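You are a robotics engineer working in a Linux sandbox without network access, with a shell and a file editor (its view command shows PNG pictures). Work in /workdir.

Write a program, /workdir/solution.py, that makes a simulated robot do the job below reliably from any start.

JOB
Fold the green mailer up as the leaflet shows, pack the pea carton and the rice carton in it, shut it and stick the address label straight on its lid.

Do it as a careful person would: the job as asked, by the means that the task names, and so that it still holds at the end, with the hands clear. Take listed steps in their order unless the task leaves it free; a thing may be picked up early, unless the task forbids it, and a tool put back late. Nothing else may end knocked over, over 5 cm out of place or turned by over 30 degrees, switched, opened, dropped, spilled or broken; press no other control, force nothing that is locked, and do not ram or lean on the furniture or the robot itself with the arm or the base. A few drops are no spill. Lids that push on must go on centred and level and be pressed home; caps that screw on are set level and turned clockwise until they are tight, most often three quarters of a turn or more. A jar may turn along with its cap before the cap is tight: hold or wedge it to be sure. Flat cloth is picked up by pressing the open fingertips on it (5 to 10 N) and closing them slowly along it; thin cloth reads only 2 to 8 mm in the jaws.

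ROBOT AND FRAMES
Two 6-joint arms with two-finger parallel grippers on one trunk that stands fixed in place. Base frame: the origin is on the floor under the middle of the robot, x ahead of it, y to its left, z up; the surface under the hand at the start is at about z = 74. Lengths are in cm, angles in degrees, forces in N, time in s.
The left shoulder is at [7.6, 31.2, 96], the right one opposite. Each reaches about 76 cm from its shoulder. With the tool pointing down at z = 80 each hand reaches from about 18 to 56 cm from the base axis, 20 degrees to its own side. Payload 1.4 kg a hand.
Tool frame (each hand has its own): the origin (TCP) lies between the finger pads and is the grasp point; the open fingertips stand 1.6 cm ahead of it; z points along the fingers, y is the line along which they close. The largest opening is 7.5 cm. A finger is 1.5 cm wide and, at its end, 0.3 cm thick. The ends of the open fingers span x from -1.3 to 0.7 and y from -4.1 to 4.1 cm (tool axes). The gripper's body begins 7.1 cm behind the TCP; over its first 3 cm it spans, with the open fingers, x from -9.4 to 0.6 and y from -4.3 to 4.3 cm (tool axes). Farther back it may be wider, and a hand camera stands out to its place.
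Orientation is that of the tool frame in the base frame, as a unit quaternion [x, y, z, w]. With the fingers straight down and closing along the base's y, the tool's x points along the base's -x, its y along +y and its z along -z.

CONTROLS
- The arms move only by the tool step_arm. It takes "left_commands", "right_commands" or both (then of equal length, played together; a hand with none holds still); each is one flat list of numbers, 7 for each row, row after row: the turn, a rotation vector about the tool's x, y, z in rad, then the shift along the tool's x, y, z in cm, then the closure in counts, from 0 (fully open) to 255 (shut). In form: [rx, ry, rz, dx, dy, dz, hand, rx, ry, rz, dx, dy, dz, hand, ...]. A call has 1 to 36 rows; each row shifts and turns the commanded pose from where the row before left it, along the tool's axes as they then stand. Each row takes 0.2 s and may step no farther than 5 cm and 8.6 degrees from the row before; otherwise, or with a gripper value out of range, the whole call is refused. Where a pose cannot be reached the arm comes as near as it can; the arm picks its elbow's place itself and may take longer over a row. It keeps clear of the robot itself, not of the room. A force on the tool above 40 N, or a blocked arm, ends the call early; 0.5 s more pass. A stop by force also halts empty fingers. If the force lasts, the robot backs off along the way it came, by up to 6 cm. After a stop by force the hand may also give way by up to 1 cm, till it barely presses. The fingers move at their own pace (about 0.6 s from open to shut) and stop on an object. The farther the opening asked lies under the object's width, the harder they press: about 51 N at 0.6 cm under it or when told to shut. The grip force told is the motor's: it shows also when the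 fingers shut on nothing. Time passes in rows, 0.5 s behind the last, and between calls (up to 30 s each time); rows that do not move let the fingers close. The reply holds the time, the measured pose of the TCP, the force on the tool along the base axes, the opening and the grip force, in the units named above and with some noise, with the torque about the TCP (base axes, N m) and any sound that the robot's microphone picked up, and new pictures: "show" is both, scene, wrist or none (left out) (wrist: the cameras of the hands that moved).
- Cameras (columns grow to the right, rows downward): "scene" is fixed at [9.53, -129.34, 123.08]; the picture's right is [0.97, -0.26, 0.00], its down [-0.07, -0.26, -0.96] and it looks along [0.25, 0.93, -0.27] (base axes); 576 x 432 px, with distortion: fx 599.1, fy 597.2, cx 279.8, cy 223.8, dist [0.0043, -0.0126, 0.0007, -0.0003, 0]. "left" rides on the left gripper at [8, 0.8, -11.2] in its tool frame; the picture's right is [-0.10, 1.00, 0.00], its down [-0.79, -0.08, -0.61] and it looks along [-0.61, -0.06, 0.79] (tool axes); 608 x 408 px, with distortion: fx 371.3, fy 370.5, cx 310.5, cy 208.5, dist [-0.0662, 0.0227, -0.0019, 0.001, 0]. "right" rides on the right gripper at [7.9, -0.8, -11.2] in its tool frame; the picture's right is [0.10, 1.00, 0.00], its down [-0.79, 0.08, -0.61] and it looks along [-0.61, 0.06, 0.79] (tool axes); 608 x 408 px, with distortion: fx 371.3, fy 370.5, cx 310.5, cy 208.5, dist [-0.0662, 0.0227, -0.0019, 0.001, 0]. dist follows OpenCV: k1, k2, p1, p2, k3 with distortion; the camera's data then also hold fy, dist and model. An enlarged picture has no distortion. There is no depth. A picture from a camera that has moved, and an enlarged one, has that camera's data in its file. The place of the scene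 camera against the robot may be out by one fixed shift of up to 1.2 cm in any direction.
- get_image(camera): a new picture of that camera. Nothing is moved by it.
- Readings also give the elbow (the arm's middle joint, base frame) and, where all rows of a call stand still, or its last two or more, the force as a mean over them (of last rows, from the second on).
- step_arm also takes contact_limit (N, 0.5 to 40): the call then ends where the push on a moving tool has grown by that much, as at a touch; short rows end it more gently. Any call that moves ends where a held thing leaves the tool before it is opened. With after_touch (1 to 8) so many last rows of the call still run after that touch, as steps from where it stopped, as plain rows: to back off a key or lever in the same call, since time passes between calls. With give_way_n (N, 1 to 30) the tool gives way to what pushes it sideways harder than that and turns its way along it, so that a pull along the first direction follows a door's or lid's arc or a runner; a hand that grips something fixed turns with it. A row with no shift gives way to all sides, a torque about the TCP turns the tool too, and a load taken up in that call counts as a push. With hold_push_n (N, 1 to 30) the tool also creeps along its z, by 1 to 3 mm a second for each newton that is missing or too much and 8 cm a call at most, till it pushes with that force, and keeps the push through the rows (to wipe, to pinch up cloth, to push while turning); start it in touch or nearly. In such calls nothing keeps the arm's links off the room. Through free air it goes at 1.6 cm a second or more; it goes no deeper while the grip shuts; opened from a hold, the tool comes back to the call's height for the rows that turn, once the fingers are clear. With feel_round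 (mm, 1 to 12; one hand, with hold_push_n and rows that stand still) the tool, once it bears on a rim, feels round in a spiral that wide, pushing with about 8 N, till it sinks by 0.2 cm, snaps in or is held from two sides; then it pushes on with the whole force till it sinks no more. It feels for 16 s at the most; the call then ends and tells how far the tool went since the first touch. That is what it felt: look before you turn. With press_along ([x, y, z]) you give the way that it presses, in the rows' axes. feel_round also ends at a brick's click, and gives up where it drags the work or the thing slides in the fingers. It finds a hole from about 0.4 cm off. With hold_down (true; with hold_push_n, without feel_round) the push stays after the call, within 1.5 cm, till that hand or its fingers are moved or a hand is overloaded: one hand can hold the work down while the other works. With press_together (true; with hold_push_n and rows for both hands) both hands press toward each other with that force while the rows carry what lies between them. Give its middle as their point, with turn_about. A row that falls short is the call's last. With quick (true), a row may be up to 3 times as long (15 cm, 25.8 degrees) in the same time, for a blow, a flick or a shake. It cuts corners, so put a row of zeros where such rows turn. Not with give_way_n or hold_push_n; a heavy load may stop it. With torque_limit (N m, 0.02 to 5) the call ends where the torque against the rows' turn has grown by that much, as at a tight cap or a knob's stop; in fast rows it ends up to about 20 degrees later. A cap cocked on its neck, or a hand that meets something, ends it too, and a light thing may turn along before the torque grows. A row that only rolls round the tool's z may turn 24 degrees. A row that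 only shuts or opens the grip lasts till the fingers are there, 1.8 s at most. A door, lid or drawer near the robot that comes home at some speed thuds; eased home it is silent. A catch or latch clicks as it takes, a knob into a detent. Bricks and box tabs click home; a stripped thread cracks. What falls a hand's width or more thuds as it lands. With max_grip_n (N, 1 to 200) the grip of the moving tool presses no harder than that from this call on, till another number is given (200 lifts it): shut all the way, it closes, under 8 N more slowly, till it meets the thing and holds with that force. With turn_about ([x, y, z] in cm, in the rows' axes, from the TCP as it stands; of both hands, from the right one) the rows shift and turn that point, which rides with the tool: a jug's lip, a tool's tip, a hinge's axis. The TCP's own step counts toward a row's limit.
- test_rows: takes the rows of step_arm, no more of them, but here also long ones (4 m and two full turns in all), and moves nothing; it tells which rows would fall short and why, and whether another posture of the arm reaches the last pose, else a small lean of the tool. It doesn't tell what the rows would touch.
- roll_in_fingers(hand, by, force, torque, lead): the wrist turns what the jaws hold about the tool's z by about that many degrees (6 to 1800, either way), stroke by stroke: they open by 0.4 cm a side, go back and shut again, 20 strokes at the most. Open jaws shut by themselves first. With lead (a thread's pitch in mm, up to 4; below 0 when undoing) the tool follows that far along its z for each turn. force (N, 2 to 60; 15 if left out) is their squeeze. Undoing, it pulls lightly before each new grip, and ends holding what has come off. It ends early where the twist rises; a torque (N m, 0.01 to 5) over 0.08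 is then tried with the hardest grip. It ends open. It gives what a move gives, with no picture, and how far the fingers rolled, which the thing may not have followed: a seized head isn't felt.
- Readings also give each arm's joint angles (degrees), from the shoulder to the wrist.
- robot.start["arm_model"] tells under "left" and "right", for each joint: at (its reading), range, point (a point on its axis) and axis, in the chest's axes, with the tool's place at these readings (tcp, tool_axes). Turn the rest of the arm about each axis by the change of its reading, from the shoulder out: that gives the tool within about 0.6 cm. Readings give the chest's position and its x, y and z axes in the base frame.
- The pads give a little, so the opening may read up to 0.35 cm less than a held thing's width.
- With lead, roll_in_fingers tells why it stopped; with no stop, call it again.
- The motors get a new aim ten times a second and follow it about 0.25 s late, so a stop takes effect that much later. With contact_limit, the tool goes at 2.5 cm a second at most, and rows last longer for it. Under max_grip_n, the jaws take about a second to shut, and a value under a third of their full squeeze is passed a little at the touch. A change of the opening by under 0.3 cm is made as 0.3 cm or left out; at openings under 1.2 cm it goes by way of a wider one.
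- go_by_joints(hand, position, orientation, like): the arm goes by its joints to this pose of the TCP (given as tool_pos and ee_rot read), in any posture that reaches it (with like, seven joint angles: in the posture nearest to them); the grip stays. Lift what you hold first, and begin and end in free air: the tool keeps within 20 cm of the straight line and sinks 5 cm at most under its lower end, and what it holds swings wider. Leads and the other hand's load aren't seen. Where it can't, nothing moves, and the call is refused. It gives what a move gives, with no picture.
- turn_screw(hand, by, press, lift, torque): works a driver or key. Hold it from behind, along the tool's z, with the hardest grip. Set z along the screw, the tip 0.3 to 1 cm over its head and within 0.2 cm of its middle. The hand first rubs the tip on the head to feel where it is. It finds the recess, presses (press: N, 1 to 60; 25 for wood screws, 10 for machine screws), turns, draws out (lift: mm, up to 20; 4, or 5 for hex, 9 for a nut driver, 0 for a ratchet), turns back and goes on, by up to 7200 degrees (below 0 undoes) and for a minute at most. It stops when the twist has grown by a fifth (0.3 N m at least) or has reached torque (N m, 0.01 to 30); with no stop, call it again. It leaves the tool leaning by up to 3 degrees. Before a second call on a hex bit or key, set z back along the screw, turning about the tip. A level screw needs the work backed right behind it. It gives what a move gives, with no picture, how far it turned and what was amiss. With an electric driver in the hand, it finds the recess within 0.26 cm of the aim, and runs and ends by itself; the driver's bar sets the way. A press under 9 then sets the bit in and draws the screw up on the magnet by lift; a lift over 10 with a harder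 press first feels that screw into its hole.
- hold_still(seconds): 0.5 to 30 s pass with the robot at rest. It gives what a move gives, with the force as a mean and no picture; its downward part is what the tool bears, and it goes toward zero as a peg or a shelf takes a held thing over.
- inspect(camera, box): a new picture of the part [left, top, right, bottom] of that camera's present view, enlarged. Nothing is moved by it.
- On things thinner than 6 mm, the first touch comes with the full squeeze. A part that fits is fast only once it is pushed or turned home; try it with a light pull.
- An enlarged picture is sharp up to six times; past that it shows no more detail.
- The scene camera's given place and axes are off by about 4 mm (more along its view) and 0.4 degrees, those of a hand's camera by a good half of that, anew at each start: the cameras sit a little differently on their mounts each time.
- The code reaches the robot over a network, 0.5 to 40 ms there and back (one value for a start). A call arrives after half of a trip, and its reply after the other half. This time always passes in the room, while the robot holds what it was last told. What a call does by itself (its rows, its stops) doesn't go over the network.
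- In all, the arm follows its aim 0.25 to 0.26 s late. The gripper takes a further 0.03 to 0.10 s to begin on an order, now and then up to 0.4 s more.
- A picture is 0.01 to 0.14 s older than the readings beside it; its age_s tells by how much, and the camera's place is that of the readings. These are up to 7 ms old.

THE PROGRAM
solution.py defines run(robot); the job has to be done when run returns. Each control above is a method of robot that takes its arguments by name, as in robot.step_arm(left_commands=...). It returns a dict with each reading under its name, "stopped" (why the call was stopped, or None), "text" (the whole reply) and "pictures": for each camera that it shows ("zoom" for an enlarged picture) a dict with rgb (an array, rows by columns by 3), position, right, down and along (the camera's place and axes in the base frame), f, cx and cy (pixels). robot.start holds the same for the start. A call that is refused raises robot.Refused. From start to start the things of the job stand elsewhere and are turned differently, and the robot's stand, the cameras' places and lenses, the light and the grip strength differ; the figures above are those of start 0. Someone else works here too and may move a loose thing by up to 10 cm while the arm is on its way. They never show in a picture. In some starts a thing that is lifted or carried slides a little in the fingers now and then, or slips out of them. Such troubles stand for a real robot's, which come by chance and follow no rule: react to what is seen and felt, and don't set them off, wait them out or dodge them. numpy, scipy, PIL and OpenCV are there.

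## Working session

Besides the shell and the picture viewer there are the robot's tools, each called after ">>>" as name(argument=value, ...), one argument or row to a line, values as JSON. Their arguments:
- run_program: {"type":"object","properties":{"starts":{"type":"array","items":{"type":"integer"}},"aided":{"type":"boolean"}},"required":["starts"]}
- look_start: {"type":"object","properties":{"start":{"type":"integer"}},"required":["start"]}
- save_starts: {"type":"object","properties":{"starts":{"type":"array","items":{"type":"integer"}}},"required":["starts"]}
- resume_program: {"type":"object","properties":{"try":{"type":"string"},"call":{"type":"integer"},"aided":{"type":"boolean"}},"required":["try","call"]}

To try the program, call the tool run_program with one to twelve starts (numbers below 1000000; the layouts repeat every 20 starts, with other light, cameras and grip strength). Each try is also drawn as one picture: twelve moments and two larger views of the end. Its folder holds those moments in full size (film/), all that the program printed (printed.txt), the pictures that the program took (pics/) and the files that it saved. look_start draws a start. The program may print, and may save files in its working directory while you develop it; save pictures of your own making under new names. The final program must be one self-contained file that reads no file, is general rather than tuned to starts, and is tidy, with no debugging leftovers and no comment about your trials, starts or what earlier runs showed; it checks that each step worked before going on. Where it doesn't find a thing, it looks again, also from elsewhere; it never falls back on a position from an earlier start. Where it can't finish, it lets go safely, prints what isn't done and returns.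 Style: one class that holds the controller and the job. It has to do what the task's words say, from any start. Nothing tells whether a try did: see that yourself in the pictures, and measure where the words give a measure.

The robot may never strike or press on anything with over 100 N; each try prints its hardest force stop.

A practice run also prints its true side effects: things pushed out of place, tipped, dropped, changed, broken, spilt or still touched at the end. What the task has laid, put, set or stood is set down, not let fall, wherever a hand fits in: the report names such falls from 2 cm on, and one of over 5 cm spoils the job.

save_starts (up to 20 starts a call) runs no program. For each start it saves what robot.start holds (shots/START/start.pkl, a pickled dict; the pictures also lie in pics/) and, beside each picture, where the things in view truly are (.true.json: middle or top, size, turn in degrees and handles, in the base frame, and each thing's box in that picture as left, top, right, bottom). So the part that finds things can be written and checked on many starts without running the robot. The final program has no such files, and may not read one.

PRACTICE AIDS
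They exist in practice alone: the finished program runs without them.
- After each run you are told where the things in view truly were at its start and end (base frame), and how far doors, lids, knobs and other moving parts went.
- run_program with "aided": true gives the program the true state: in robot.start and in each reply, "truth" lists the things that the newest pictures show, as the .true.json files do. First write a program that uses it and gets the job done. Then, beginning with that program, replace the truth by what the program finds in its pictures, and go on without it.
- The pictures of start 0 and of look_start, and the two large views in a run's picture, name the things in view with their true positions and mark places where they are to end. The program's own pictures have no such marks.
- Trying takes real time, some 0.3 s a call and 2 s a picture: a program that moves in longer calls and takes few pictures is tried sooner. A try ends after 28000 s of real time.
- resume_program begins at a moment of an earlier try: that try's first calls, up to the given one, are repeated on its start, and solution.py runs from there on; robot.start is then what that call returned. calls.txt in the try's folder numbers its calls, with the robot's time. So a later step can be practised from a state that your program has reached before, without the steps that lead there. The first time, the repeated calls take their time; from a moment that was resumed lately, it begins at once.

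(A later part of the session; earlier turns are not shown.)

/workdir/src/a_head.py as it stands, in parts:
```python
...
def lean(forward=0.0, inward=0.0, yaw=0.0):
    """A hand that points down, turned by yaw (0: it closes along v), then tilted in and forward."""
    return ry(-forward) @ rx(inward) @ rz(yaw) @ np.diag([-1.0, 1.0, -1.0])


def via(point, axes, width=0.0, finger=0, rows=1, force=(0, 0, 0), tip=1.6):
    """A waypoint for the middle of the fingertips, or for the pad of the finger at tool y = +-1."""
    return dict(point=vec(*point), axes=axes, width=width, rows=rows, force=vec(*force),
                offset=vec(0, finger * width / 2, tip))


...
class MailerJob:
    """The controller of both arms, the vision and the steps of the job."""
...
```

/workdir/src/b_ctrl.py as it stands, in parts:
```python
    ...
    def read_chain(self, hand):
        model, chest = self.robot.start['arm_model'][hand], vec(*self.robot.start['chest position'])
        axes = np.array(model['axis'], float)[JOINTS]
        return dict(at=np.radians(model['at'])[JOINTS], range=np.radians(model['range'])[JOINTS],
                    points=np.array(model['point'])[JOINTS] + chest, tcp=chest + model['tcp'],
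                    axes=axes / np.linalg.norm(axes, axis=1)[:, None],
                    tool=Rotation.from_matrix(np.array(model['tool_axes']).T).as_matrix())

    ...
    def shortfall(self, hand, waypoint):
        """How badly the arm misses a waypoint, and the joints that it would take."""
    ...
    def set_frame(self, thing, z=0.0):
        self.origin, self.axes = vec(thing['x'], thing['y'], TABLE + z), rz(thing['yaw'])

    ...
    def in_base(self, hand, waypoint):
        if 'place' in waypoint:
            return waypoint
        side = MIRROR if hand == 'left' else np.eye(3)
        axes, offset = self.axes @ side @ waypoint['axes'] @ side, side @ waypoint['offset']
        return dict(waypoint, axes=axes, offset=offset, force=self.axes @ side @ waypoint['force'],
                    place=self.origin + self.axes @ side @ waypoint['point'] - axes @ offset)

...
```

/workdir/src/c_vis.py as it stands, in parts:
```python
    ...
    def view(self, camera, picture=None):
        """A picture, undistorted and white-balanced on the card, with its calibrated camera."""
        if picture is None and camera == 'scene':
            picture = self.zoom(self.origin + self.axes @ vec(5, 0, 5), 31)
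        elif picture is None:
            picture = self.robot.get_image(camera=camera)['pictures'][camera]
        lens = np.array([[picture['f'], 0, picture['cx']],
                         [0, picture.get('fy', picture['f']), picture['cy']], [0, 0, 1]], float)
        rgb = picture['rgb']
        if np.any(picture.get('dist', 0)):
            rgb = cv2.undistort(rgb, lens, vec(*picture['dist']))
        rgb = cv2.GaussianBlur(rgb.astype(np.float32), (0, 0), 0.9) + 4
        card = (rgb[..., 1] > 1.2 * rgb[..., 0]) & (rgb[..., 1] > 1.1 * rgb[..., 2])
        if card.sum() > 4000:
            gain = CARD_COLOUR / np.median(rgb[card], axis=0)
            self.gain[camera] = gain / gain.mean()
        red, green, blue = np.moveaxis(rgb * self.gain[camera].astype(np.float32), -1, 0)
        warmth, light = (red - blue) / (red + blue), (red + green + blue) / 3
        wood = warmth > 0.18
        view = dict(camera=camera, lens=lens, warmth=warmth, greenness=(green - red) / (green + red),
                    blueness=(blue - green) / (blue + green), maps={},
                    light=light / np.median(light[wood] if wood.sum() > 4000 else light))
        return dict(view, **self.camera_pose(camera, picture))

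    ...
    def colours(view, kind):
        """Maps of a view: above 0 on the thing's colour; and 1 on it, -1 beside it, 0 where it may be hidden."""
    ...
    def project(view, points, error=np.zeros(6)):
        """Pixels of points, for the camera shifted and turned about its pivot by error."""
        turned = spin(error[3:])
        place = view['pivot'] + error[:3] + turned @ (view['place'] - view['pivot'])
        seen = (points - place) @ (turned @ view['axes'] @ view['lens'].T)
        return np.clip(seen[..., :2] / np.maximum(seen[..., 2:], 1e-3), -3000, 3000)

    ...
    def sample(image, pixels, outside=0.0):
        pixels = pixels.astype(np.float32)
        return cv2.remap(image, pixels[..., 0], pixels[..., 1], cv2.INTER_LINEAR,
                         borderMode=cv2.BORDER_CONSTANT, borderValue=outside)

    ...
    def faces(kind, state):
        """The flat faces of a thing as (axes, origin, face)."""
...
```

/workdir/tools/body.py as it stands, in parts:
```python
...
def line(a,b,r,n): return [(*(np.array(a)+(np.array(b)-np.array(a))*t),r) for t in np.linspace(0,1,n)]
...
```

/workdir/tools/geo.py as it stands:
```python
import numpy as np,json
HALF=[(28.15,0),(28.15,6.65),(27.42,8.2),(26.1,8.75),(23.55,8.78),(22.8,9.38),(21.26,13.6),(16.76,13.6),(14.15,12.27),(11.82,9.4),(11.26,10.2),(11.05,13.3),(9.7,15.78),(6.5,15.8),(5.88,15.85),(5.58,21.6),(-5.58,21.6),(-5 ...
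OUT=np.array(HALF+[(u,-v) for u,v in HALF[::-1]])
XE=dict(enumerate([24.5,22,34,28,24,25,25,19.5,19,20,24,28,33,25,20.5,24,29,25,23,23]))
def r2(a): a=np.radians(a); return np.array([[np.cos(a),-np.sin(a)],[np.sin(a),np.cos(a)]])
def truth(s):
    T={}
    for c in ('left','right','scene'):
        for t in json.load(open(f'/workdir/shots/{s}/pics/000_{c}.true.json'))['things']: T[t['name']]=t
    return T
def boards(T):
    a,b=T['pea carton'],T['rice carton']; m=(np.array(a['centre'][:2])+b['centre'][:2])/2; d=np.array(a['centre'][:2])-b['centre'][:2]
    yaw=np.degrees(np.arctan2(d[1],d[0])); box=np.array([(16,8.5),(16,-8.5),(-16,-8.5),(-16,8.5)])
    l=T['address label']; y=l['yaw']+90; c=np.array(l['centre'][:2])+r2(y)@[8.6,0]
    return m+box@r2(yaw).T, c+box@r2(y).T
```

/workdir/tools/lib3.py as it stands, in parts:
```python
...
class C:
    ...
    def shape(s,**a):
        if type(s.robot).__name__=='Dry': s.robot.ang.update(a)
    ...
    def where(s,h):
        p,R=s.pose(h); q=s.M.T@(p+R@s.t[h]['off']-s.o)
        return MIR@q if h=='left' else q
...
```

```bash
cd /workdir; cat > tools/recs.py <<'E'
import sys,pickle,glob,types,re,os; sys.path.insert(0,'/workdir/tools')
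import numpy as np, cv2
np.set_printoptions(precision=2,suppress=True,linewidth=200)
m=types.ModuleType('sol'); exec(''.join(open(f).read() for f in sorted(glob.glob('/workdir/src/[a-e]_*.py'))),m.__dict__)
def recs(run):
    o=[]; f=open(f'/workdir/runs/{run}/rec.pkl','rb')
    while 1:
        try: o.append(pickle.load(f))
        except EOFError: return o
class R0: 
    class Refused(Exception): pass
def job(run):
    r=R0(); p=f'/workdir/runs/{run}/start.pkl'
    r.start=pickle.load(open(p if os.path.exists(p) else f"/workdir/shots/{int(run.split('start')[1])%20}/start.pkl",'rb')); j=m.MailerJob(r); return j
def img(v): return cv2.imdecode(v['jpg'],1)[...,::-1]
def views(j,r,cal=True):
    if cal: j.calibration=r['cal'].copy(); j.covariance=r['cov'].copy(); j.gain=dict(r['gain'])
    o=[]
    for v in r['views']:
        j.reading=dict(j.reading,**v['reading']); w=j.view(v['camera'],dict(v['pic'],rgb=img(v))); w['rgb']=img(v); o.append(w)
    return o
def und(v,rec):
    p=rec['pic']; im=img(rec)
    return cv2.undistort(im,v['lens'],np.array(p['dist'],float)) if np.any(p.get('dist',0)) else im.copy()
def draw(j,v,rec,kind,state,col=(255,0,255),im=None):
    im=und(v,rec) if im is None else im
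    for a,o,f in j.faces(kind,state): cv2.polylines(im,[j.project(v,f[0]@a.T+o).astype('i4')],True,col,1)
    return im
def sheet(ims,path,cols=3,size=(456,306)):
    ims=[cv2.resize(np.ascontiguousarray(i),size,interpolation=cv2.INTER_AREA) for i in ims]; ims+=[ims[0]*0]*(-len(ims)%cols)
    cv2.imwrite(path,np.vstack([np.hstack(ims[i:i+cols]) for i in range(0,len(ims),cols)])[...,::-1])
E
python3 - <<'E'
import sys; sys.path.insert(0,'/workdir/tools')
from recs import *
ims=[]
for s in (109,117,113,102):
    run=f'069_start{s}'; j=job(run); r=[r for r in recs(run) if r['what']=='thing'][0]
    v=views(j,r); print(s,r['guess'],r['views'][0]['reading']['left_joint angles'],r['views'][0]['reading']['left_tool_pos'])
    ims.append(draw(j,v[0],r['views'][0],'pea',r['guess']))
    e=j.colours(v[0],'pea')[1]; ims.append(np.dstack([(e*120+128).astype('u1')]*3))
    g=r['guess']; j.reading=dict(j.reading,**r['views'][0]['reading'])
    if s in(109,117):
        for yaw in range(-90,91,30):
            j.set_frame(dict(x=g['x'],y=g['y'],yaw=yaw))
            for back in (7,14):
                p=j.in_base('left',m.via((-back,0,21),m.lean(back-7),7.5)); sf=j.shortfall('left',p)
                if sf[0]+0.01*abs(yaw)+0.1*back<1.6: print(yaw,back,sf[0].round(2),np.degrees(sf[1]),p['place'])
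sheet(ims,'/tmp/a.jpg',4,(380,255))
E
```

```text
109 {'z': 2.3, 'x': np.float64(34.0), 'y': np.float64(59.0), 'yaw': np.float64(-75.0)} [-19.5, 11.3, 0.0, 95.1, 76.2, 91.7, -20.2] [30.94, 40.93, 96.95]
-60 7 0.0 [ -49.49   31.98   66.53   81.48   89.99 -109.48] [30.5  65.06 96.6 ]
-30 7 0.0 [-49.64  28.46  71.91  79.63  90.   -79.64] [27.94 62.5  96.6 ]
0 7 0.0 [-48.79  25.44  76.36  78.19  90.   -48.79] [27.  59.  96.6]
0 14 0.0 [-60.9   12.11  93.29  71.17  83.88 -60.71] [19.81 59.   96.59]
30 7 0.0 [-47.1   23.67  78.91  77.42  90.   -17.1 ] [27.94 55.5  96.6 ]
60 7 0.0 [-45.07  23.6   79.    77.39  90.    14.94] [30.5  52.94 96.6 ]
117 {'z': 2.3, 'x': np.float64(36.0), 'y': np.float64(61.0), 'yaw': np.float64(0.0)} [-21.9, 13.4, 0.0, 92.6, 76.1, 90.1, -15.1] [31.71, 41.62, 96.83]
-30 7 0.11 [-49.32  35.76  60.72  83.2   90.03 -79.34] [29.94 64.5  96.6 ]
0 7 0.0 [-48.53  32.71  65.57  81.72  90.   -48.53] [29.  61.  96.6]
0 14 0.0 [-59.66  18.19  85.74  72.53  83.96 -59.47] [21.81 61.   96.59]
30 7 0.0 [-46.95  30.74  68.63  80.63  90.   -16.95] [29.94 57.5  96.6 ]
60 7 0.0 [-45.05  30.66  68.74  80.59  90.    14.95] [32.5  54.94 96.6 ]
113 {'z': 2.3, 'x': np.float64(46.0), 'y': np.float64(50.0), 'yaw': np.float64(-30.0)} [-19.9, 11.1, 0.0, 95.6, 73.1, 90.5, -20.0] [31.96, 41.16, 96.61]
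102 {'z': 2.3, 'x': np.float64(30.0), 'y': np.float64(23.0), 'yaw': np.float64(-90.0)} [-20.6, 14.0, 0.0, 91.6, 78.0, 92.1, -20.4] [31.43, 41.87, 97.16]
```

View /tmp/a.jpg

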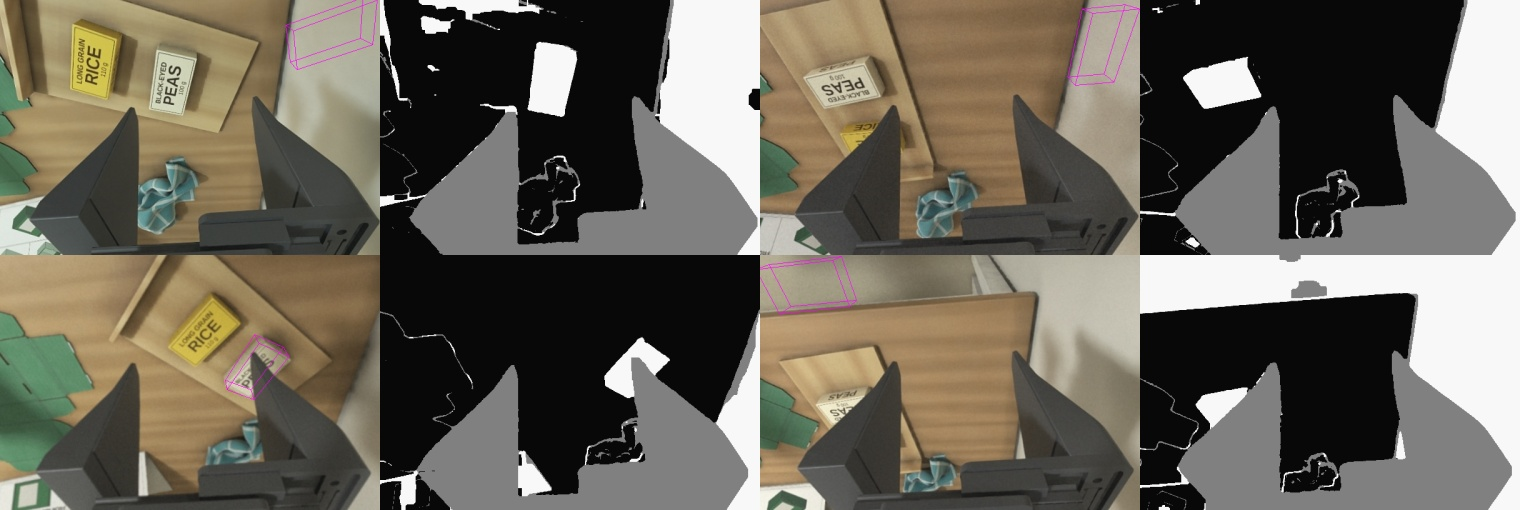

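```bash
cd /workdir; python3 - <<'E'
import sys; sys.path.insert(0,'/workdir/tools')
from recs import *
from geo import truth
ims=[]
for k in range(20):
    j=job(f'x_start{k}'); T=truth(k); im=None
    xs=np.arange(90,10,-0.5); ys=np.arange(85,-85,-0.5); g=np.array([[(x,y,74) for y in ys] for x in xs])
    for c in ('scene','right','left'):
        p=j.robot.start['pictures'][c]; v=j.view(c,p); rgb=cv2.undistort(p['rgb'],v['lens'],np.array(p['dist'],float)); px=j.project(v,g); w=j.sample(rgb,px)
        ok=(px[...,0]>5)&(px[...,0]<rgb.shape[1]-5)&(px[...,1]>5)&(px[...,1]<(160 if c!='scene' else 430))
        im=w if im is None else np.where(ok[...,None],w,im)
    im=np.ascontiguousarray(im)
    for y in (50,60,70): cv2.line(im,(int((85-y)*2),0),(int((85-y)*2),160),(255,0,255),1)
    for n in ('pea carton','rice carton','address label'): c=T[n]['centre']; cv2.circle(im,(int((85-c[1])*2),int((90-c[0])*2)),3,(255,0,0),-1)
    cv2.putText(im,str(k),(150,20),0,0.7,(255,255,0),2); ims.append(im); print(k,np.round(j.scene['position']),T['pea carton']['centre'][:2],T['rice carton']['centre'][:2],end=' | ')
sheet(ims,'/tmp/a.jpg',4,(340,160))
E
```

```text
0 [  10. -129.  123.] [38.1, 30.7] [49.0, 32.3] | 1 [ -2. -85. 117.] [39.9, 32.5] [50.9, 32.5] | 2 [ 10. -98. 117.] [51.5, 21.0] [62.4, 22.0] | 3 [ 15. -93. 116.] [46.2, 39.7] [47.1, 28.8] | 4 [   4. -136.  117.] [46.8, 37.7] [43.4, 27.3] | 5 [ 15. -82. 107.] [38.6, 35.6] [49.5, 34.0] | 6 [ 34. -93. 116.] [44.1, 50.2] [48.4, 40.1] | 7 [ 18. -92. 112.] [40.9, 38.5] [33.2, 30.7] | 8 [  9.  29. 181.] [43.3, 40.2] [32.5, 42.3] | 9 [   3. -102.  116.] [38.0, 37.3] [34.1, 27.0] | 10 [ 31. -87. 114.] [37.6, 34.1] [48.6, 34.7] | 11 [ -3. -86. 117.] [47.8, 35.8] [51.9, 25.6] | 12 [  2. -78. 116.] [52.0, 28.8] [63.0, 29.1] | 13 [ 39. -91.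 128.] [46.2, 50.0] [38.6, 42.1] | 14 [  4. -78. 122.] [39.9, 56.7] [35.1, 46.8] | 15 [  16. -134.  121.] [41.6, 26.0] [52.6, 26.4] | 16 [ 25. -98. 129.] [46.8, 26.4] [57.8, 25.7] | 17 [  8. -94. 113.] [37.9, 25.3] [48.9, 26.4] | 18 [  4. -85. 106.] [40.9, 46.4] [38.4, 35.7] | 19 [ 23. -81. 121.] [39.3, 53.1] [41.1, 42.3] | 
```

View /tmp/a.jpg

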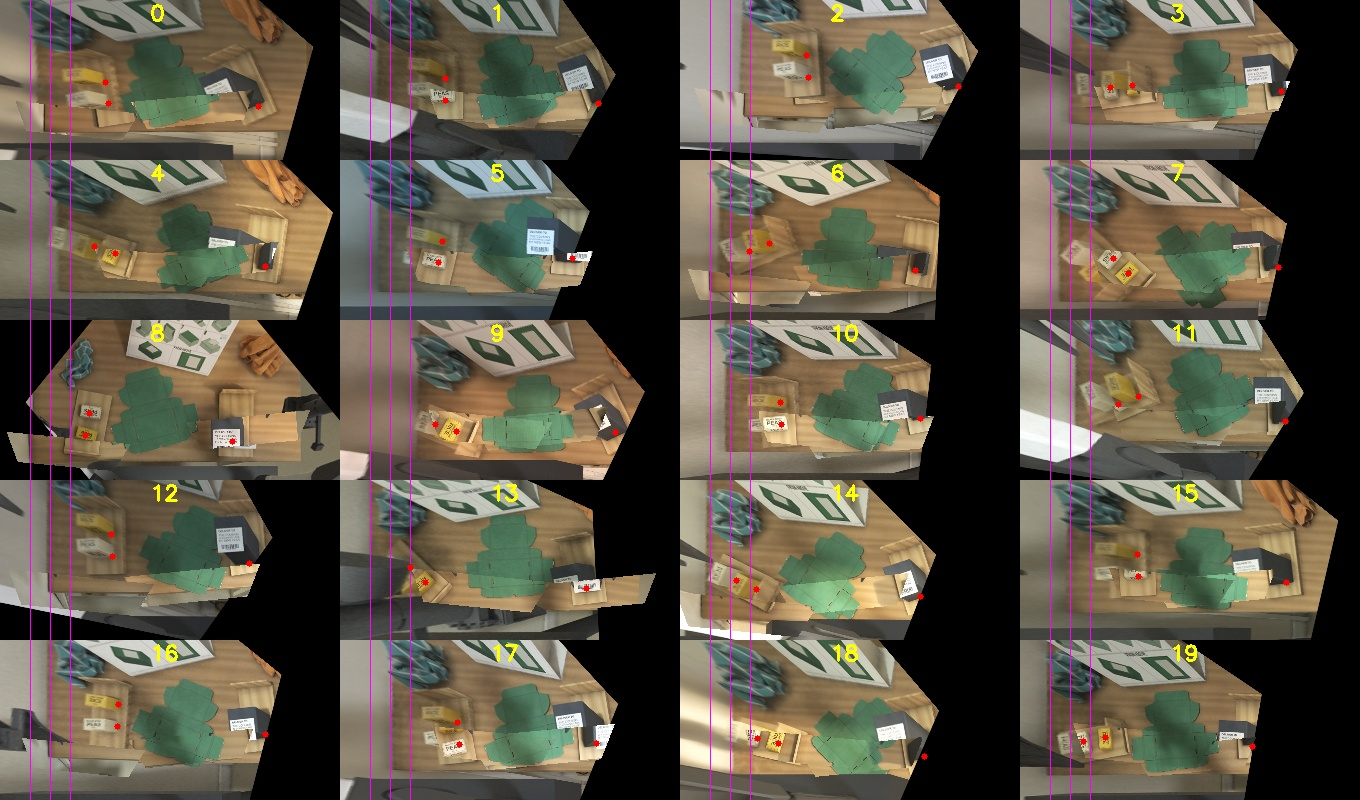

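```bash
cd /workdir/runs; sed -n '/STEP 0/,$p' 069_start100/log.txt | grep -v "park.both\| drag L" | cut -c1-230
```

```text
[34] STEP 0 place_blank 0 t 26.2 real 36
[38] LOOK True err 1.01 0.12 0.5  || true  | 42.0 -0.3 15
[50] LOOK True err 1.15 0.06 0.2  || true  | 39.7 -2.4 2
[50] DONE place_blank  | 39.7 -2.4 2
[50] STEP 1 raise_front 0 t 44.3 real 64
[51]   raise_front L[-12.7  -4.5   2.6] d[0.3 0.  0.1] F[-3 -6  2] w7.19 a1 R[10.4 -4.5  7. ] d[ 0.1 -0.   0. ] F[3 0 2] w0.00 a0
[52]   raise_front.press R[10.2 -4.5  2.3] d[-0.1 -0.   0. ] F[5 0 1] w0.00 a0
[53]   raise_front.press R[10.1 -4.7  0.8] d[-0.2 -0.2  0.5] F[ 0  0 20] w0.00 a1
[54]   lift_front_edge L[-11.1  -4.6   0. ] d[ 0.4 -0.1  0. ] F[-9 -6  0] w6.94 a1
[55]   lift_front_edge L[-10.4  -4.8   4.4] d[ 0.5 -0.3  0.1] F[-5  0 -1] w6.94 a1
[56]   lift_front_edge L[-8.2 -4.9  9.5] d[ 0.4 -0.4 -0.1] F[-9 -5  2] w6.94 a1
[57]   lift_front_edge L[-12.9  -4.5   3.9] d[-0.  -0.  -0.2] F[ 5  5 -2] w6.91 a0
[58]   raise_front L[-0.9 -6.2 13.5] d[0.4 0.3 0.6] F[-8 -1 -1] w5.92 a1
[59]   raise_front L[ 3.  -6.2 14.9] d[1.  0.3 0.6] F[-8 -2  0] w0.25 a3
[61]   raise_front L[-2.7 -6.  12.3] d[0.7 0.5 0.6] F[ 6  4 -3] w0.25 a3
[62]   raise_front R[ -3.8 -24.9  17. ] d[ 0.2  0.1 -0. ] F[6 0 0] w7.47 a0
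[63]   raise_front L[ -8.1 -12.2   8.1] d[ 0.2 -0.1 -0.1] F[ 4  2 -3] w4.00 a0
[67] LOOK True err 1.13 0.19 0.6 bw=36~0 fw=52~0 || true  | 40.5 -1.9 -1
[67] DONE raise_front  | 40.5 -1.9 -1
[67] STEP 2 fold_front 0 t 90.6 real 131
[68]   fold_front L[-2.1 -8.  10.9] d[ 0.1  0.  -0.1] F[2 0 1] w0.00 a0 R[  1.9 -12.3  13.9] d[-0.1  0.2 -0.1] F[0 0 2] w0.00 a0
[69]   fold_front.press R[ 1.9 -6.4  2.3] d[-0.1  0.1 -0. ] F[0 0 2] w0.00 a0
[70]   fold_front.press R[ 1.7 -6.8  0.6] d[-0.3 -0.3  0.3] F[-1 -2 21] w0.00 a1
[71]   feel_height.press L[-2.1 -4.9  2.3] d[ 0.1  0.1 -0. ] F[-1 -1  1] w0.00 a0
[72]   feel_height.press L[-2.3 -5.1  0.2] d[-0.1 -0.1 -0.1] F[-1  0 12] w0.00 a0
[73]   fold_front L[-3.6 -5.2  3.2] d[ 0.1 -0.2 -0.2] F[-6 -2  4] w0.00 a0
[74]   flatten L[-3.5 -5.2  2.9] d[-0.2 -0.2 -0. ] F[-4 -1  8] w0.00 a1
[75]   flatten L[-3.4 -5.2  2.8] d[-0.3 -0.2  0.1] F[-5 -3 10] w0.00 a1
[76]   flatten L[-3.2 -5.3  2.5] d[-0.4 -0.3  0.2] F[-7 -2 12] w0.00 a1
[77]   flatten L[-3.1 -5.3  2.4] d[-0.4 -0.3  0.3] F[-7 -2 14] w0.00 a1
[78]   flatten L[-2.9 -5.3  2.1] d[-0.4 -0.3  0.3] F[-8 -4 17] w0.00 a1
[79]   flatten L[-2.7 -5.3  1.7] d[-0.2 -0.3 -0. ] F[-5 -1 15] w0.00 a1
[81]   fold_front L[-8.2 -4.9 10.1] d[0.1 0.1 0.1] F[ 1 -1 -3] w0.00 a0
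[82]   fold_front R[ 1.6 -6.5 12.8] d[-0.1  0.2  0.1] F[ 0 -1 -3] w0.00 a1
[86] LOOK True err 1.11 0.11 0.1 fw=95~1 bw=36~0 lfe=-40~1 rfe=-40~1 || true lfe=-41 rfe=-41 | 40.7 -1.8 -1
[86] DONE fold_front lfe=-41 rfe=-41 | 40.7 -1.8 -1
[86] STEP 3 fold_back 0 t 129.4 real 180
[87]   fold_back L[ 16.1 -16.4   8.1] d[ 0.1 -0.1  0.3] F[-12   0   0] w7.50 a0 R[-0.6 -8.1 13.9] d[-0.1 -0.1 -0.1] F[ 0 -2  2] w0.00 a0
[88]   feel_height.press R[ 2.4 -4.9  2.2] d[-0.   0.1 -0.1] F[ 0 -1  2] w0.00 a0
[89]   feel_height.press R[ 2.3 -5.1  0.7] d[-0.1 -0.1  0.4] F[-1  0 13] w0.00 a1
[90]   fold_back R[ 2.3 -4.9  1.8] d[-0.1  0.1 -0.2] F[-3 -1 -1] w0.00 a0
[91]   fold_back.press R[-0.6 -4.   2.3] d[-0.1 -0.   0. ] F[-2 -2  2] w0.00 a0
[92]   fold_back.press R[-0.8 -4.4  0.6] d[-0.3 -0.4  0.3] F[-2 -3 23] w0.00 a1
[93]   fold_back L[ 15.6 -10.5   8.4] d[0. 0. 0.] F[-1  0 -1] w0.22 a0 stopped in row 9 (right hand): the force on the tool passed its limit at 40 N (the readings are from after the
[93] RAISED stopped in row 9 (right hand): the force on the tool passed its limit at 40 N (the readings are from after the stop); the commanded pose is now the measured one
[94] SNAP raised fw=95 bw=37 lfe=-41? lG=42 rfe=-41 | 41.0 -1.7 -1
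[95]   retreat L[ 15.1 -13.3  17.4] d[-0.  -0.1 -0.4] F[-7  0  0] w1.67 a1 R[-1.2 -5.8 17.3] d[ 0.1  0.1 -0.3] F[-2  0 -3] w1.46 a1
[102] LOOK False err 0.91 0.51 -1.9  || true fw=95 bw=37? lfe=-41 lG=42? rfe=-41 | 40.9 -2.2 1
[103]   look.both L[ -8.  -15.9  26. ] d[ 0.   0.1 -0. ] F[0 0 0] w7.47 a3 R[ -8.  -15.9  25.9] d[-0.   0.1 -0.1] F[6 2 2] w7.47 a4
[106] LOOK False err 0.91 0.51 -1.9  || true fw=95 bw=37? lfe=-41 lG=42? rfe=-41 | 40.9 -2.2 1
[107]   look.both L[  2.  -21.9  28.3] d[-0.   0.1  0.3] F[-7 -1 -3] w7.47 a1 R[  1.9 -22.   27.9] d[-0.1 -0.  -0.1] F[2 1 2] w7.47 a2
[110] LOOK False err 0.91 0.51 -1.9  || true fw=95 bw=37? lfe=-41 lG=42? rfe=-41 | 40.9 -2.2 1
[111]   retreat L[  1.5 -22.   33.5] d[ 0.3 -0.1 -0.1] F[-1 -1 -2] w7.47 a9 R[  1.3 -22.   33.7] d[0.2 0.  0.3] F[-1 -1 -2] w7.47 a10
[112] END 161.2
```

View /workdir/runs/069_start100/sheet0.jpg

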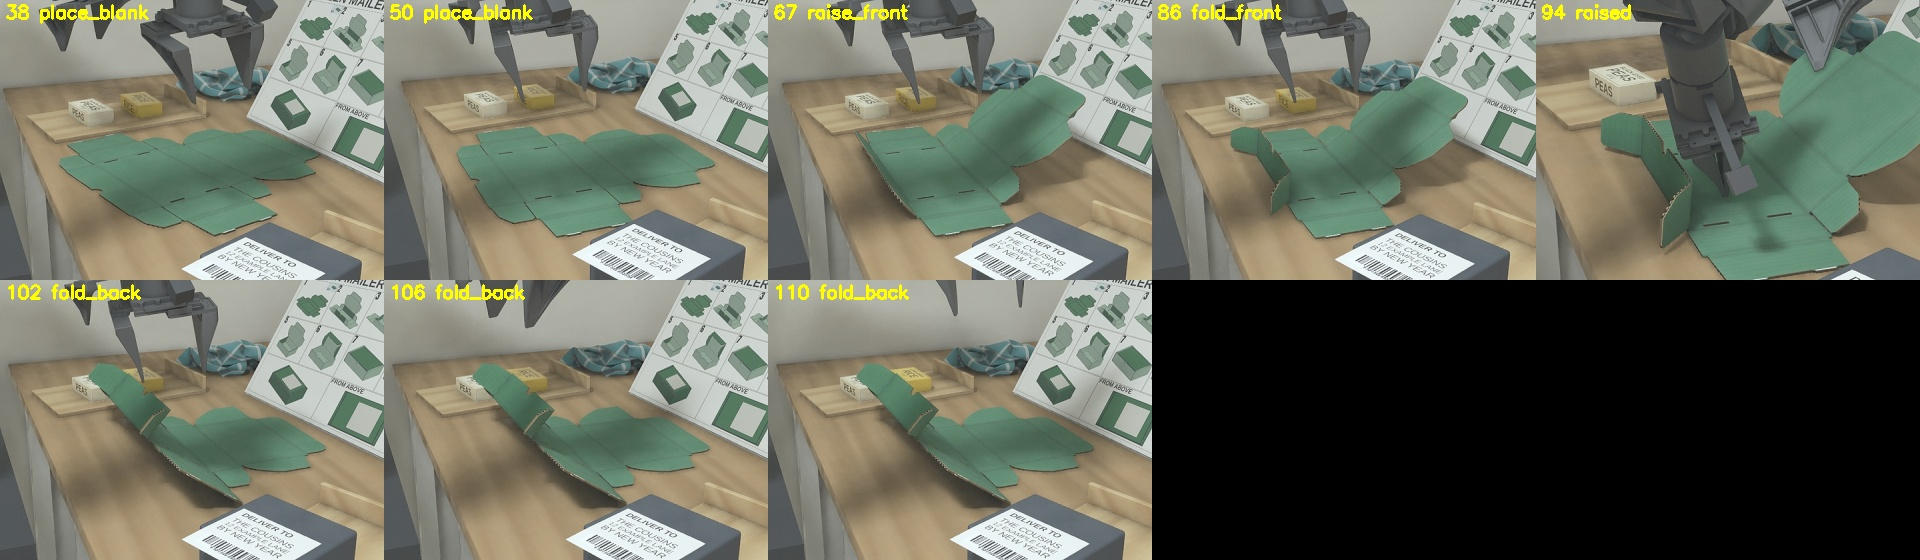

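```bash
cd /workdir/runs; sed -n '/STEP 1/,$p' 069_start114/log.txt | grep -v "park.both\| drag L\|flatten\|retreat" | sed 's/(the readings are.*//; s/the force on the tool passed its limit at//' | cut -c1-170; echo; sed -n '/STEP 0/,$p' 069_start102/log.txt | grep  "LOOK\|RAISED\|STEP" | cut -c1-170; grep RAISED 069_start113/log.txt | cut -c1-150
```

```text
[56] STEP 1 raise_front 0 t 52.9 real 90
[57]   raise_front L[10.3 -4.5  7.1] d[-0.  -0.   0.1] F[3 1 2] w0.00 a0 R[-12.9  -4.4   2.4] d[ 0.1  0.1 -0.1] F[-2 -4  1] w6.90 a1
[58]   raise_front.press L[10.3 -4.5  2.5] d[-0.  -0.   0.2] F[ 0 -1  2] w0.00 a0
[59]   raise_front.press L[10.1 -4.7  0.2] d[-0.2 -0.2 -0.1] F[-2  0 20] w0.00 a1
[60]   lift_front_edge R[-11.3  -4.6   0.5] d[ 0.1 -0.1  0.5] F[-9 -5  2] w6.94 a0
[61]   lift_front_edge R[-10.7  -4.8   4.7] d[ 0.2 -0.3  0.4] F[-9 -5  0] w6.94 a0
[62]   lift_front_edge R[-8.6 -4.9  9.7] d[ 0.  -0.4  0.1] F[-10  -6   2] w6.94 a0
[63]   lift_front_edge R[-13.   -4.5   4. ] d[-0.  -0.  -0.1] F[ 2  5 -1] w6.90 a0
[64]   raise_front R[-12.6  -6.6   0.9] d[0. 0. 0.] F[ 0 -1 -1] w5.89 a0 stopped in row 13 (right hand):  40 N 
[64] RAISED stopped in row 13 (right hand):  40 N 
[65] SNAP raised bw=6 | 38.8 5.1 -1
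[73] LOOK True err -0.44 -0.13 0.3  || true bw=6? | 38.8 5.1 -1
[73] FAILED raise_front bw=6? | 38.8 5.1 -1
[73] STEP 1 raise_front 1 t 78.5 real 120
[74]   raise_front L[10.3 -4.5  7. ] d[0. 0. 0.] F[-1 -1  0] w0.00 a0 R[-13.2  -4.3   2.5] d[-0.2  0.2 -0. ] F[-3 -5  0] w6.98 a1
[75]   raise_front.press L[10.2 -4.4  2.4] d[-0.1  0.1  0.1] F[-2 -2  2] w0.00 a0
[76]   raise_front.press L[10.1 -4.6  0.2] d[-0.2 -0.1 -0.1] F[ 1 -1 19] w0.00 a1
[77]   lift_front_edge R[-11.2  -4.4   0.5] d[0.2 0.1 0.5] F[-9 -5  2] w7.02 a1
[78]   lift_front_edge R[-10.5  -4.4   4.8] d[0.4 0.1 0.5] F[-9 -4  0] w7.02 a1
[79]   lift_front_edge R[-8.3 -4.4  9.7] d[0.3 0.1 0.1] F[-14  -9   0] w7.02 a1
[80]   lift_front_edge R[-12.8  -4.4   4. ] d[ 0.1  0.1 -0.1] F[ 0 -1  0] w6.98 a0
[81]   raise_front R[-1.  -6.  13.6] d[0.3 0.5 0.7] F[-6 -2  0] w6.01 a2
[82]   raise_front R[ 2.9 -6.3 14.8] d[0.8 0.2 0.5] F[-8 -2 -2] w0.23 a2
[84]   raise_front R[-2.8 -6.1 12.2] d[0.6 0.4 0.6] F[ 4  4 -1] w0.23 a2
[85]   raise_front L[ -4.  -25.1  17. ] d[ 0.  -0.1 -0. ] F[4 0 0] w7.49 a0
[86]   raise_front R[ -8.2 -12.3   8.2] d[ 0.1 -0.2  0. ] F[ 3  2 -1] w4.02 a0
[90] LOOK True err -0.30 -0.08 -0.3 bw=-0~0 fw=61~1 || true fw=52 bw=6? | 38.8 4.8 1
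[90] DONE raise_front fw=52 bw=6? | 38.8 4.8 1
[90] STEP 2 fold_front 0 t 124.7 real 192
[91]   fold_front L[  1.9 -12.6  14. ] d[-0.1 -0.1  0. ] F[-1  1  1] w0.00 a0 R[-2.1 -8.1 11. ] d[ 0.1 -0.1  0. ] F[3 2 1] w0.00 a0
[92]   fold_front.press L[ 1.8 -6.4  2.4] d[-0.2  0.1  0.1] F[-1  0  3] w0.00 a0
[93]   fold_front.press L[ 1.5 -6.7  0.3] d[-0.5 -0.2 -0. ] F[-4 -1 22] w0.00 a1
[94]   feel_height.press R[-2.3 -5.   2.5] d[-0.1 -0.   0.2] F[-2 -2  3] w0.00 a0
[95]   feel_height.press R[-2.5 -5.1  0.6] d[-0.3 -0.1  0.3] F[-2 -4 14] w0.00 a0
[96]   fold_front R[-4.3 -5.3  3.4] d[-0.6 -0.3 -0.3] F[-6  0  5] w0.00 a2
[105]   fold_front R[-8.2 -5.  10.2] d[0.1 0.  0.2] F[ 1  1 -3] w0.00 a0
[106]   fold_front L[ 1.5 -6.3 12.9] d[-0.1  0.2  0.2] F[-2 -2 -3] w0.00 a1
[110] LOOK True err -0.29 -0.00 0.3 fw=135~2 bw=0~0 lfe=-59~2 rfe=-58~2 || true fw=95 bw=6? lfe=-42 rfe=-42 | 38.9 4.7 1
[110] DONE fold_front fw=95 bw=6? lfe=-42 rfe=-42 | 38.9 4.7 1
[110] STEP 3 fold_back 0 t 164.7 real 249
[111]   fold_back L[ 19.2 -16.6   3.1] d[0. 0. 0.] F[1 0 0] w7.45 a0 R[-0.5 -8.1 14. ] d[0. 0. 0.] F[0 0 0] w0.00 a0 stopped in row 20 (left hand):  40 N 
[111] RAISED stopped in row 20 (left hand):  40 N 
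[112] SNAP raised fw=95 bw=6? lfe=-42? rfe=-42 | 38.9 4.7 1
[120] LOOK True err -0.36 -0.01 0.3  || true fw=95 bw=6? lfe=-42 rfe=-42 | 38.9 4.7 1
[120] FAILED fold_back fw=95 bw=6? lfe=-42 rfe=-42 | 38.9 4.7 1
[120] STEP 3 fold_back 1 t 177.7 real 260
[121]   fold_back L[ 19.  -16.7   2.9] d[ 0.3 -0.5  2.2] F[-4 -2  7] w7.45 a23 R[-0.5 -8.  13.9] d[-0.  -0.  -0.1] F[ 0 -1  2] w0.00 a0
[122]   feel_height.press R[ 2.2 -5.   2.4] d[-0.2  0.   0.1] F[-2  0  2] w0.00 a0
[123]   feel_height.press R[ 2.2 -5.1  0.5] d[-0.2 -0.1  0.2] F[-3 -1 13] w0.00 a0
[124]   fold_back R[ 2.3 -5.   1.8] d[-0.1  0.  -0.2] F[ 0  1 -5] w0.00 a0
[125]   fold_back.press R[-0.5 -4.   2.3] d[-0.  0.  0.] F[ 0 -1  2] w0.00 a0
[126]   fold_back.press R[-0.8 -4.1  0.5] d[-0.3 -0.1  0.2] F[-1 -1 18] w0.00 a1
[127]   fold_back L[ 20.2 -11.5   3. ] d[0. 0. 0.] F[-3 -1  2] w5.97 a0 stopped in row 6 (left hand):  40 N 
[127] RAISED stopped in row 6 (left hand):  40 N 
[128] SNAP raised fw=95 bw=4 lfe=-42? rfe=-42 | 38.9 4.8 1
[136] LOOK True err -0.35 -0.01 -0.3  || true fw=95 bw=4? lfe=-42 rfe=-42 | 38.6 4.8 1
[136] FAILED fold_back fw=95 bw=4? lfe=-42 rfe=-42 | 38.6 4.8 1
[138] END 203.8

[38] STEP 0 place_blank 0 t 31.0 real 49
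[42] LOOK True err -0.81 -0.15 -1.0  || true  | 48.4 -8.8 -39
[43] RAISED stopped in row 13 (left hand): the force on the tool passed its limit at 40 N (the readings are from after the stop); the commanded pose is now the measured o
[52] LOOK True err -0.45 -0.40 -1.4  || true  | 48.4 -8.8 -39
[52] STEP 0 place_blank 1 t 46.9 real 65
[56] LOOK True err 0.06 -0.80 -2.0  || true  | 48.4 -8.8 -39
[82] LOOK True err -0.22 -0.48 -1.3  || true  | 49.5 -9.7 -20
[82] STEP 0 place_blank 2 t 78.6 real 117
[86] LOOK True err -0.33 -0.42 -1.2  || true  | 49.5 -9.7 -20
[108] LOOK True err -0.19 -0.45 -0.7  || true  | 47.3 -10.5 -9
[108] STEP 0 place_blank 3 t 106.3 real 157
[112] LOOK True err -0.08 -0.49 -0.8  || true  | 47.3 -10.5 -9
[125] LOOK True err -0.29 -0.43 -1.3  || true  | 44.9 -10.8 -2
[125] STEP 1 raise_front 0 t 122.9 real 185
[138] LOOK True err -0.10 -0.37 -1.1 bw=30~0 fw=54~1 || true fw=51 | 45.9 -9.6 -4
[138] STEP 2 fold_front 0 t 159.8 real 241
[153] LOOK True err -0.13 -0.43 -1.0 fw=54~1 bw=29~0 lfe=2~1 rfe=2~1 || true fw=52 | 47.6 -9.4 -13
[153] STEP 2 fold_front 1 t 194.1 real 284
[168] LOOK True err -0.09 -0.63 -1.6 fw=51~1 bw=31~0 lfe=-2~1 rfe=0~1 || true fw=52? | 49.5 -9.4 -23
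[47] RAISED stopped in row 33 (left hand): the arm was blocked (hand on something outside); the commanded pose is now the measured one
[69] RAISED stopped in row 24 (left hand): the force on the tool passed its limit at 40 N (the readings are from after the stop); the commanded pose i
[86] RAISED stopped in row 4 (left hand): the arm was blocked (forearm on the other arm); the commanded pose is now the measured one
```

View /workdir/runs/069_start102/sheet0.jpg

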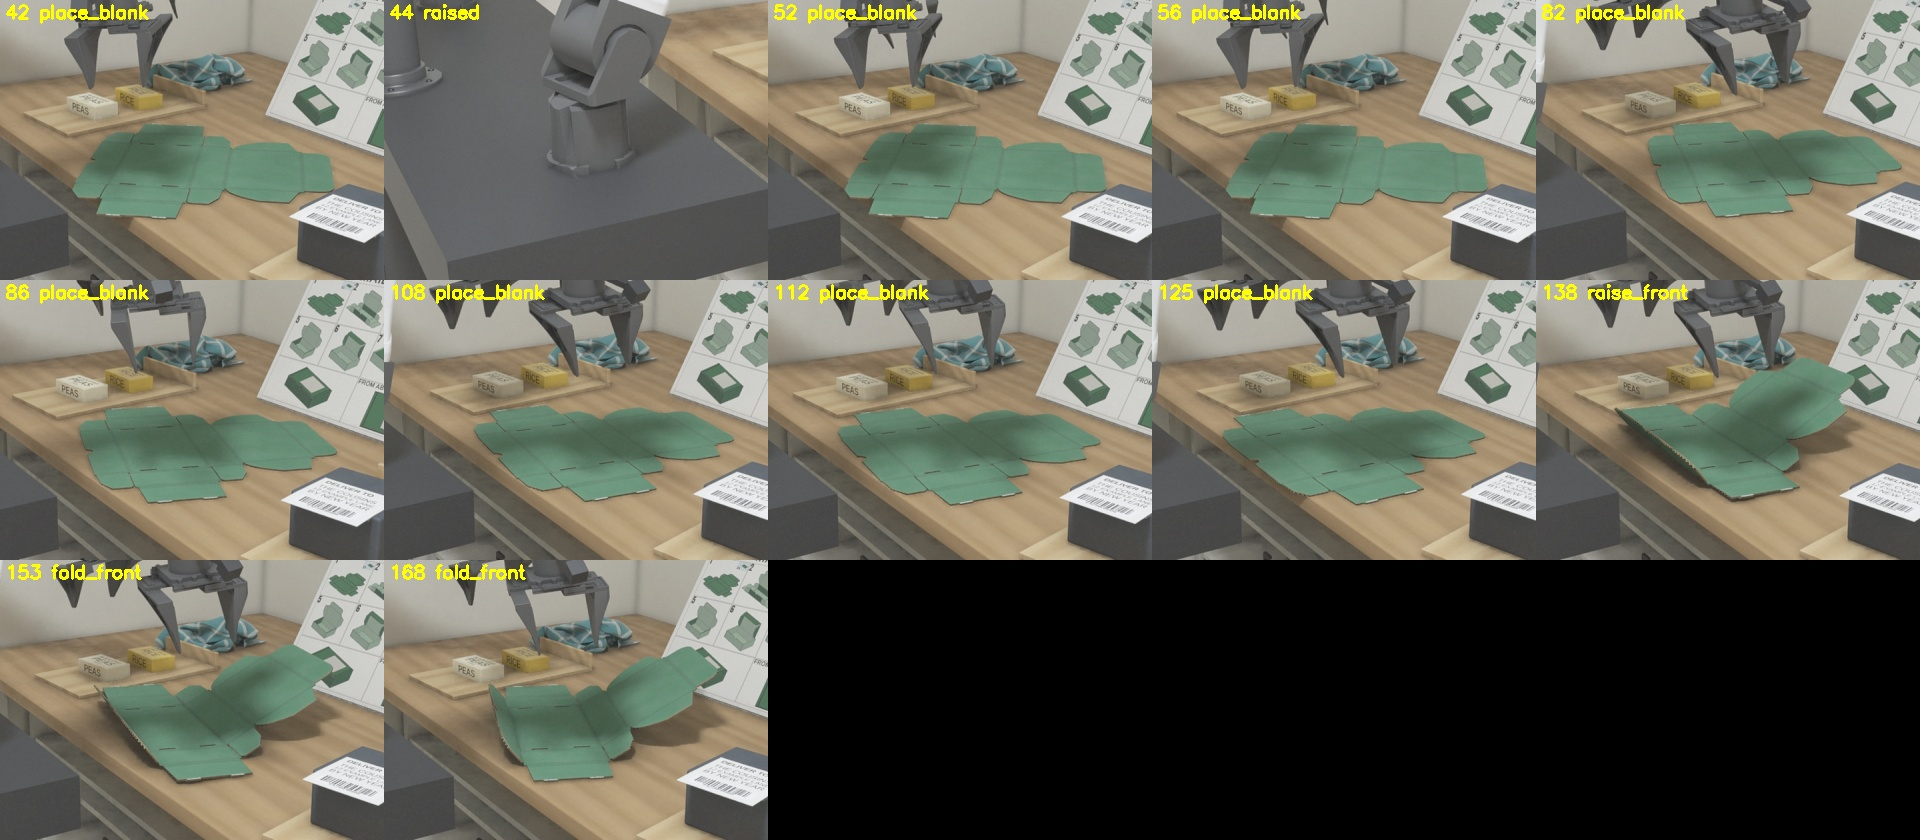

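View /workdir/runs/069_start114/sheet0.jpg

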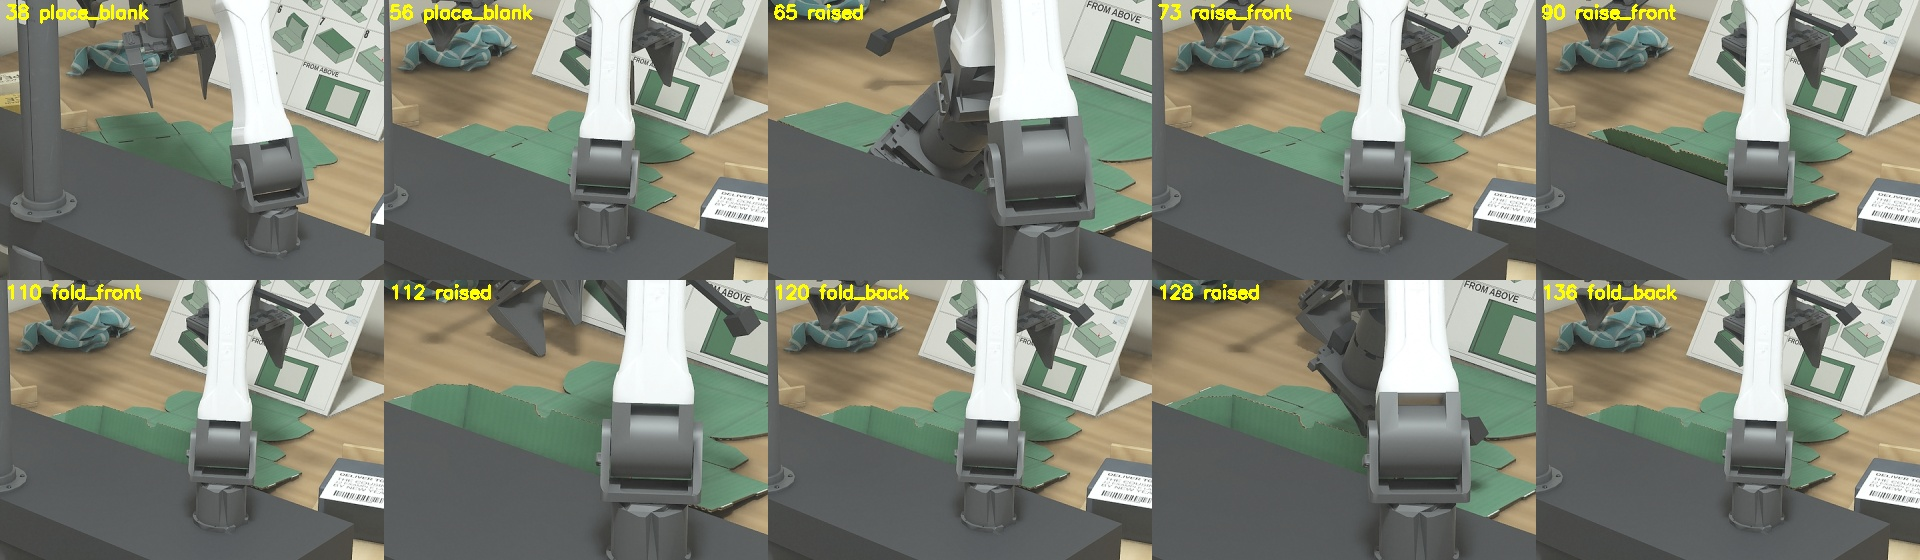

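```bash
cd /workdir/runs; sed -n '/STEP 0 place_blank 0/,/STEP 0 place_blank 2/p' 069_start102/log.txt | grep "drag" | sed 's/(the readings are.*//' | awk 'NR<5||NR%4==0' | cut -c1-170;  sed -n '/STEP 2 fold_front 0/,/DONE\|FAILED/p' 069_start102/log.txt | cut -c1-150; python3 - <<'E'
import sys; sys.path.insert(0,'/workdir/tools')
import json,glob
for k in range(20):
    T={}
    for f in glob.glob(f'/workdir/shots/{k}/**/*.true.json',recursive=True):
        d=json.load(open(f)); d=d if isinstance(d,list) else d.get('things',d.get('truth'))
        for t in d: T[t['name']]=t
    m=T['green mailer']; l=T.get('mailer leaflet'); print(k,m['centre'][:2],l and (l['centre'],l['yaw'],l.get('size'),l.get('tilt')))
E
```

```text
[43]   drag L[56.7 -7.   4.5] d[0. 0. 0.] F[-5 -3  2] w0.00 a0 R[ 38.6 -25.2   2.4] d[0. 0. 0.] F[0 0 0] w0.00 a0 stopped in row 13 (left hand): the force on the tool pas
[57]   drag L[58.4 -6.3  3.2] d[0.5 0.2 0.9] F[-1  0  2] w0.00 a2 R[ 39.1 -25.6   2.4] d[-0.   0.1  0.1] F[-1  1  3] w0.00 a0
[58]   drag L[56.3 -7.2  0.9] d[-1.6 -0.7  0.6] F[-1 -1 18] w0.00 a3 R[ 38.6 -25.5  -0.3] d[-0.5  0.2 -0.6] F[ 2  1 13] w0.00 a1
[59]   drag L[55.2 -7.4  1.1] d[0.9 0.3 0.8] F[6 2 9] w0.00 a3 R[ 40.3 -27.6  -0.2] d[ 0.8 -1.1 -0.5] F[0 2 5] w0.00 a2
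[63]   drag L[52.5 -7.8  0.6] d[1.7 0.3 0.3] F[9 1 5] w0.00 a4 R[ 42.  -29.1  -0.3] d[-0.7  0.4 -0.6] F[-6  4 12] w0.00 a2
[67]   drag L[50.2 -7.7  0.6] d[1.3 0.3 0.3] F[10  2  5] w0.00 a3 R[ 43.5 -29.8  -0.4] d[-0.6  0.3 -0.7] F[-7  2 11] w0.00 a1
[71]   drag L[44.2 -8.   0.5] d[1.  0.1 0.2] F[ 9 -1  6] w0.00 a2 R[ 45.3 -29.9  -0.5] d[-0.6  0.2 -0.8] F[-3 -1 10] w0.00 a2
[75]   drag L[40.  -7.2  0.5] d[0.8 0.1 0.2] F[9 1 6] w0.00 a2 R[ 47.4 -29.2  -0.5] d[ 0.3  0.3 -0.8] F[-3 -2  7] w0.00 a1
[138] STEP 2 fold_front 0 t 159.8 real 241
[139]   fold_front L[-2.1 -7.9 11.1] d[0.1 0.1 0.1] F[-4 -3  1] w0.00 a0 R[  2.2 -12.5  14. ] d[0.2 0.  0. ] F[-7 -1 -1] w0.00 a0
[140]   fold_front.press R[ 2.1 -6.5  2.1] d[ 0.1  0.  -0.2] F[2 1 2] w0.00 a0
[141]   fold_front.press R[ 1.4 -6.7 -0.4] d[-0.6 -0.2 -0.7] F[ 2 -1 17] w0.00 a2
[142]   feel_height.press L[-2.4 -5.3  2.2] d[-0.2 -0.3 -0.1] F[0 1 2] w0.00 a0
[143]   feel_height.press L[-2.5 -5.3  1.1] d[-0.3 -0.3  0.8] F[-5 -3 17] w0.00 a1
[144]   fold_front L[-4.2 -6.1  3.1] d[-0.5 -1.1 -1.2] F[-7 -3  2] w0.00 a2
[145]   flatten L[-4.8 -6.2  1.9] d[-1.5 -1.2 -1.9] F[-6 -1  4] w0.00 a4
[146]   flatten L[-4.7 -6.3  1.6] d[-1.7 -1.3 -2. ] F[-6 -1  3] w0.00 a5
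[148]   fold_front L[-8.4 -5.1  9.6] d[-0.1 -0.1 -0.3] F[-1 -2 -2] w0.00 a0
[149]   fold_front R[ 2.1 -6.4 12.9] d[0.2 0.1 0.3] F[ 0 -1 -2] w0.00 a0
[150]   park.both L[ -3.1 -19.3  18.7] d[-0.1 -0.3 -0.3] F[-9 -5 -2] w7.49 a0 R[ -2.6 -19.1  19.4] d[ 0.4 -0.1  0.4] F[4 2 2] w7.49 a1
[153] LOOK True err -0.13 -0.43 -1.0 fw=54~1 bw=29~0 lfe=2~1 rfe=2~1 || true fw=52 | 47.6 -9.4 -13
[153] FAILED fold_front fw=52 | 47.6 -9.4 -13
0 [42.0, -0.3] None
1 [41.4, -4.9] None
2 [48.4, -8.8] None
3 [42.6, -6.7] None
4 [38.8, -15.7] None
5 [43.8, 0.2] None
6 [38.0, 4.1] None
7 [35.3, -3.7] None
8 [37.6, 8.3] None
9 [36.7, -9.1] None
10 [40.4, -1.9] None
11 [47.0, -12.1] None
12 [47.8, -8.0] None
13 [43.7, -0.7] None
14 [36.1, 15.2] None
15 [37.7, -6.8] None
16 [42.4, -5.4] None
17 [38.5, -10.5] None
18 [36.2, 0.7] None
19 [38.3, 8.2] None
```

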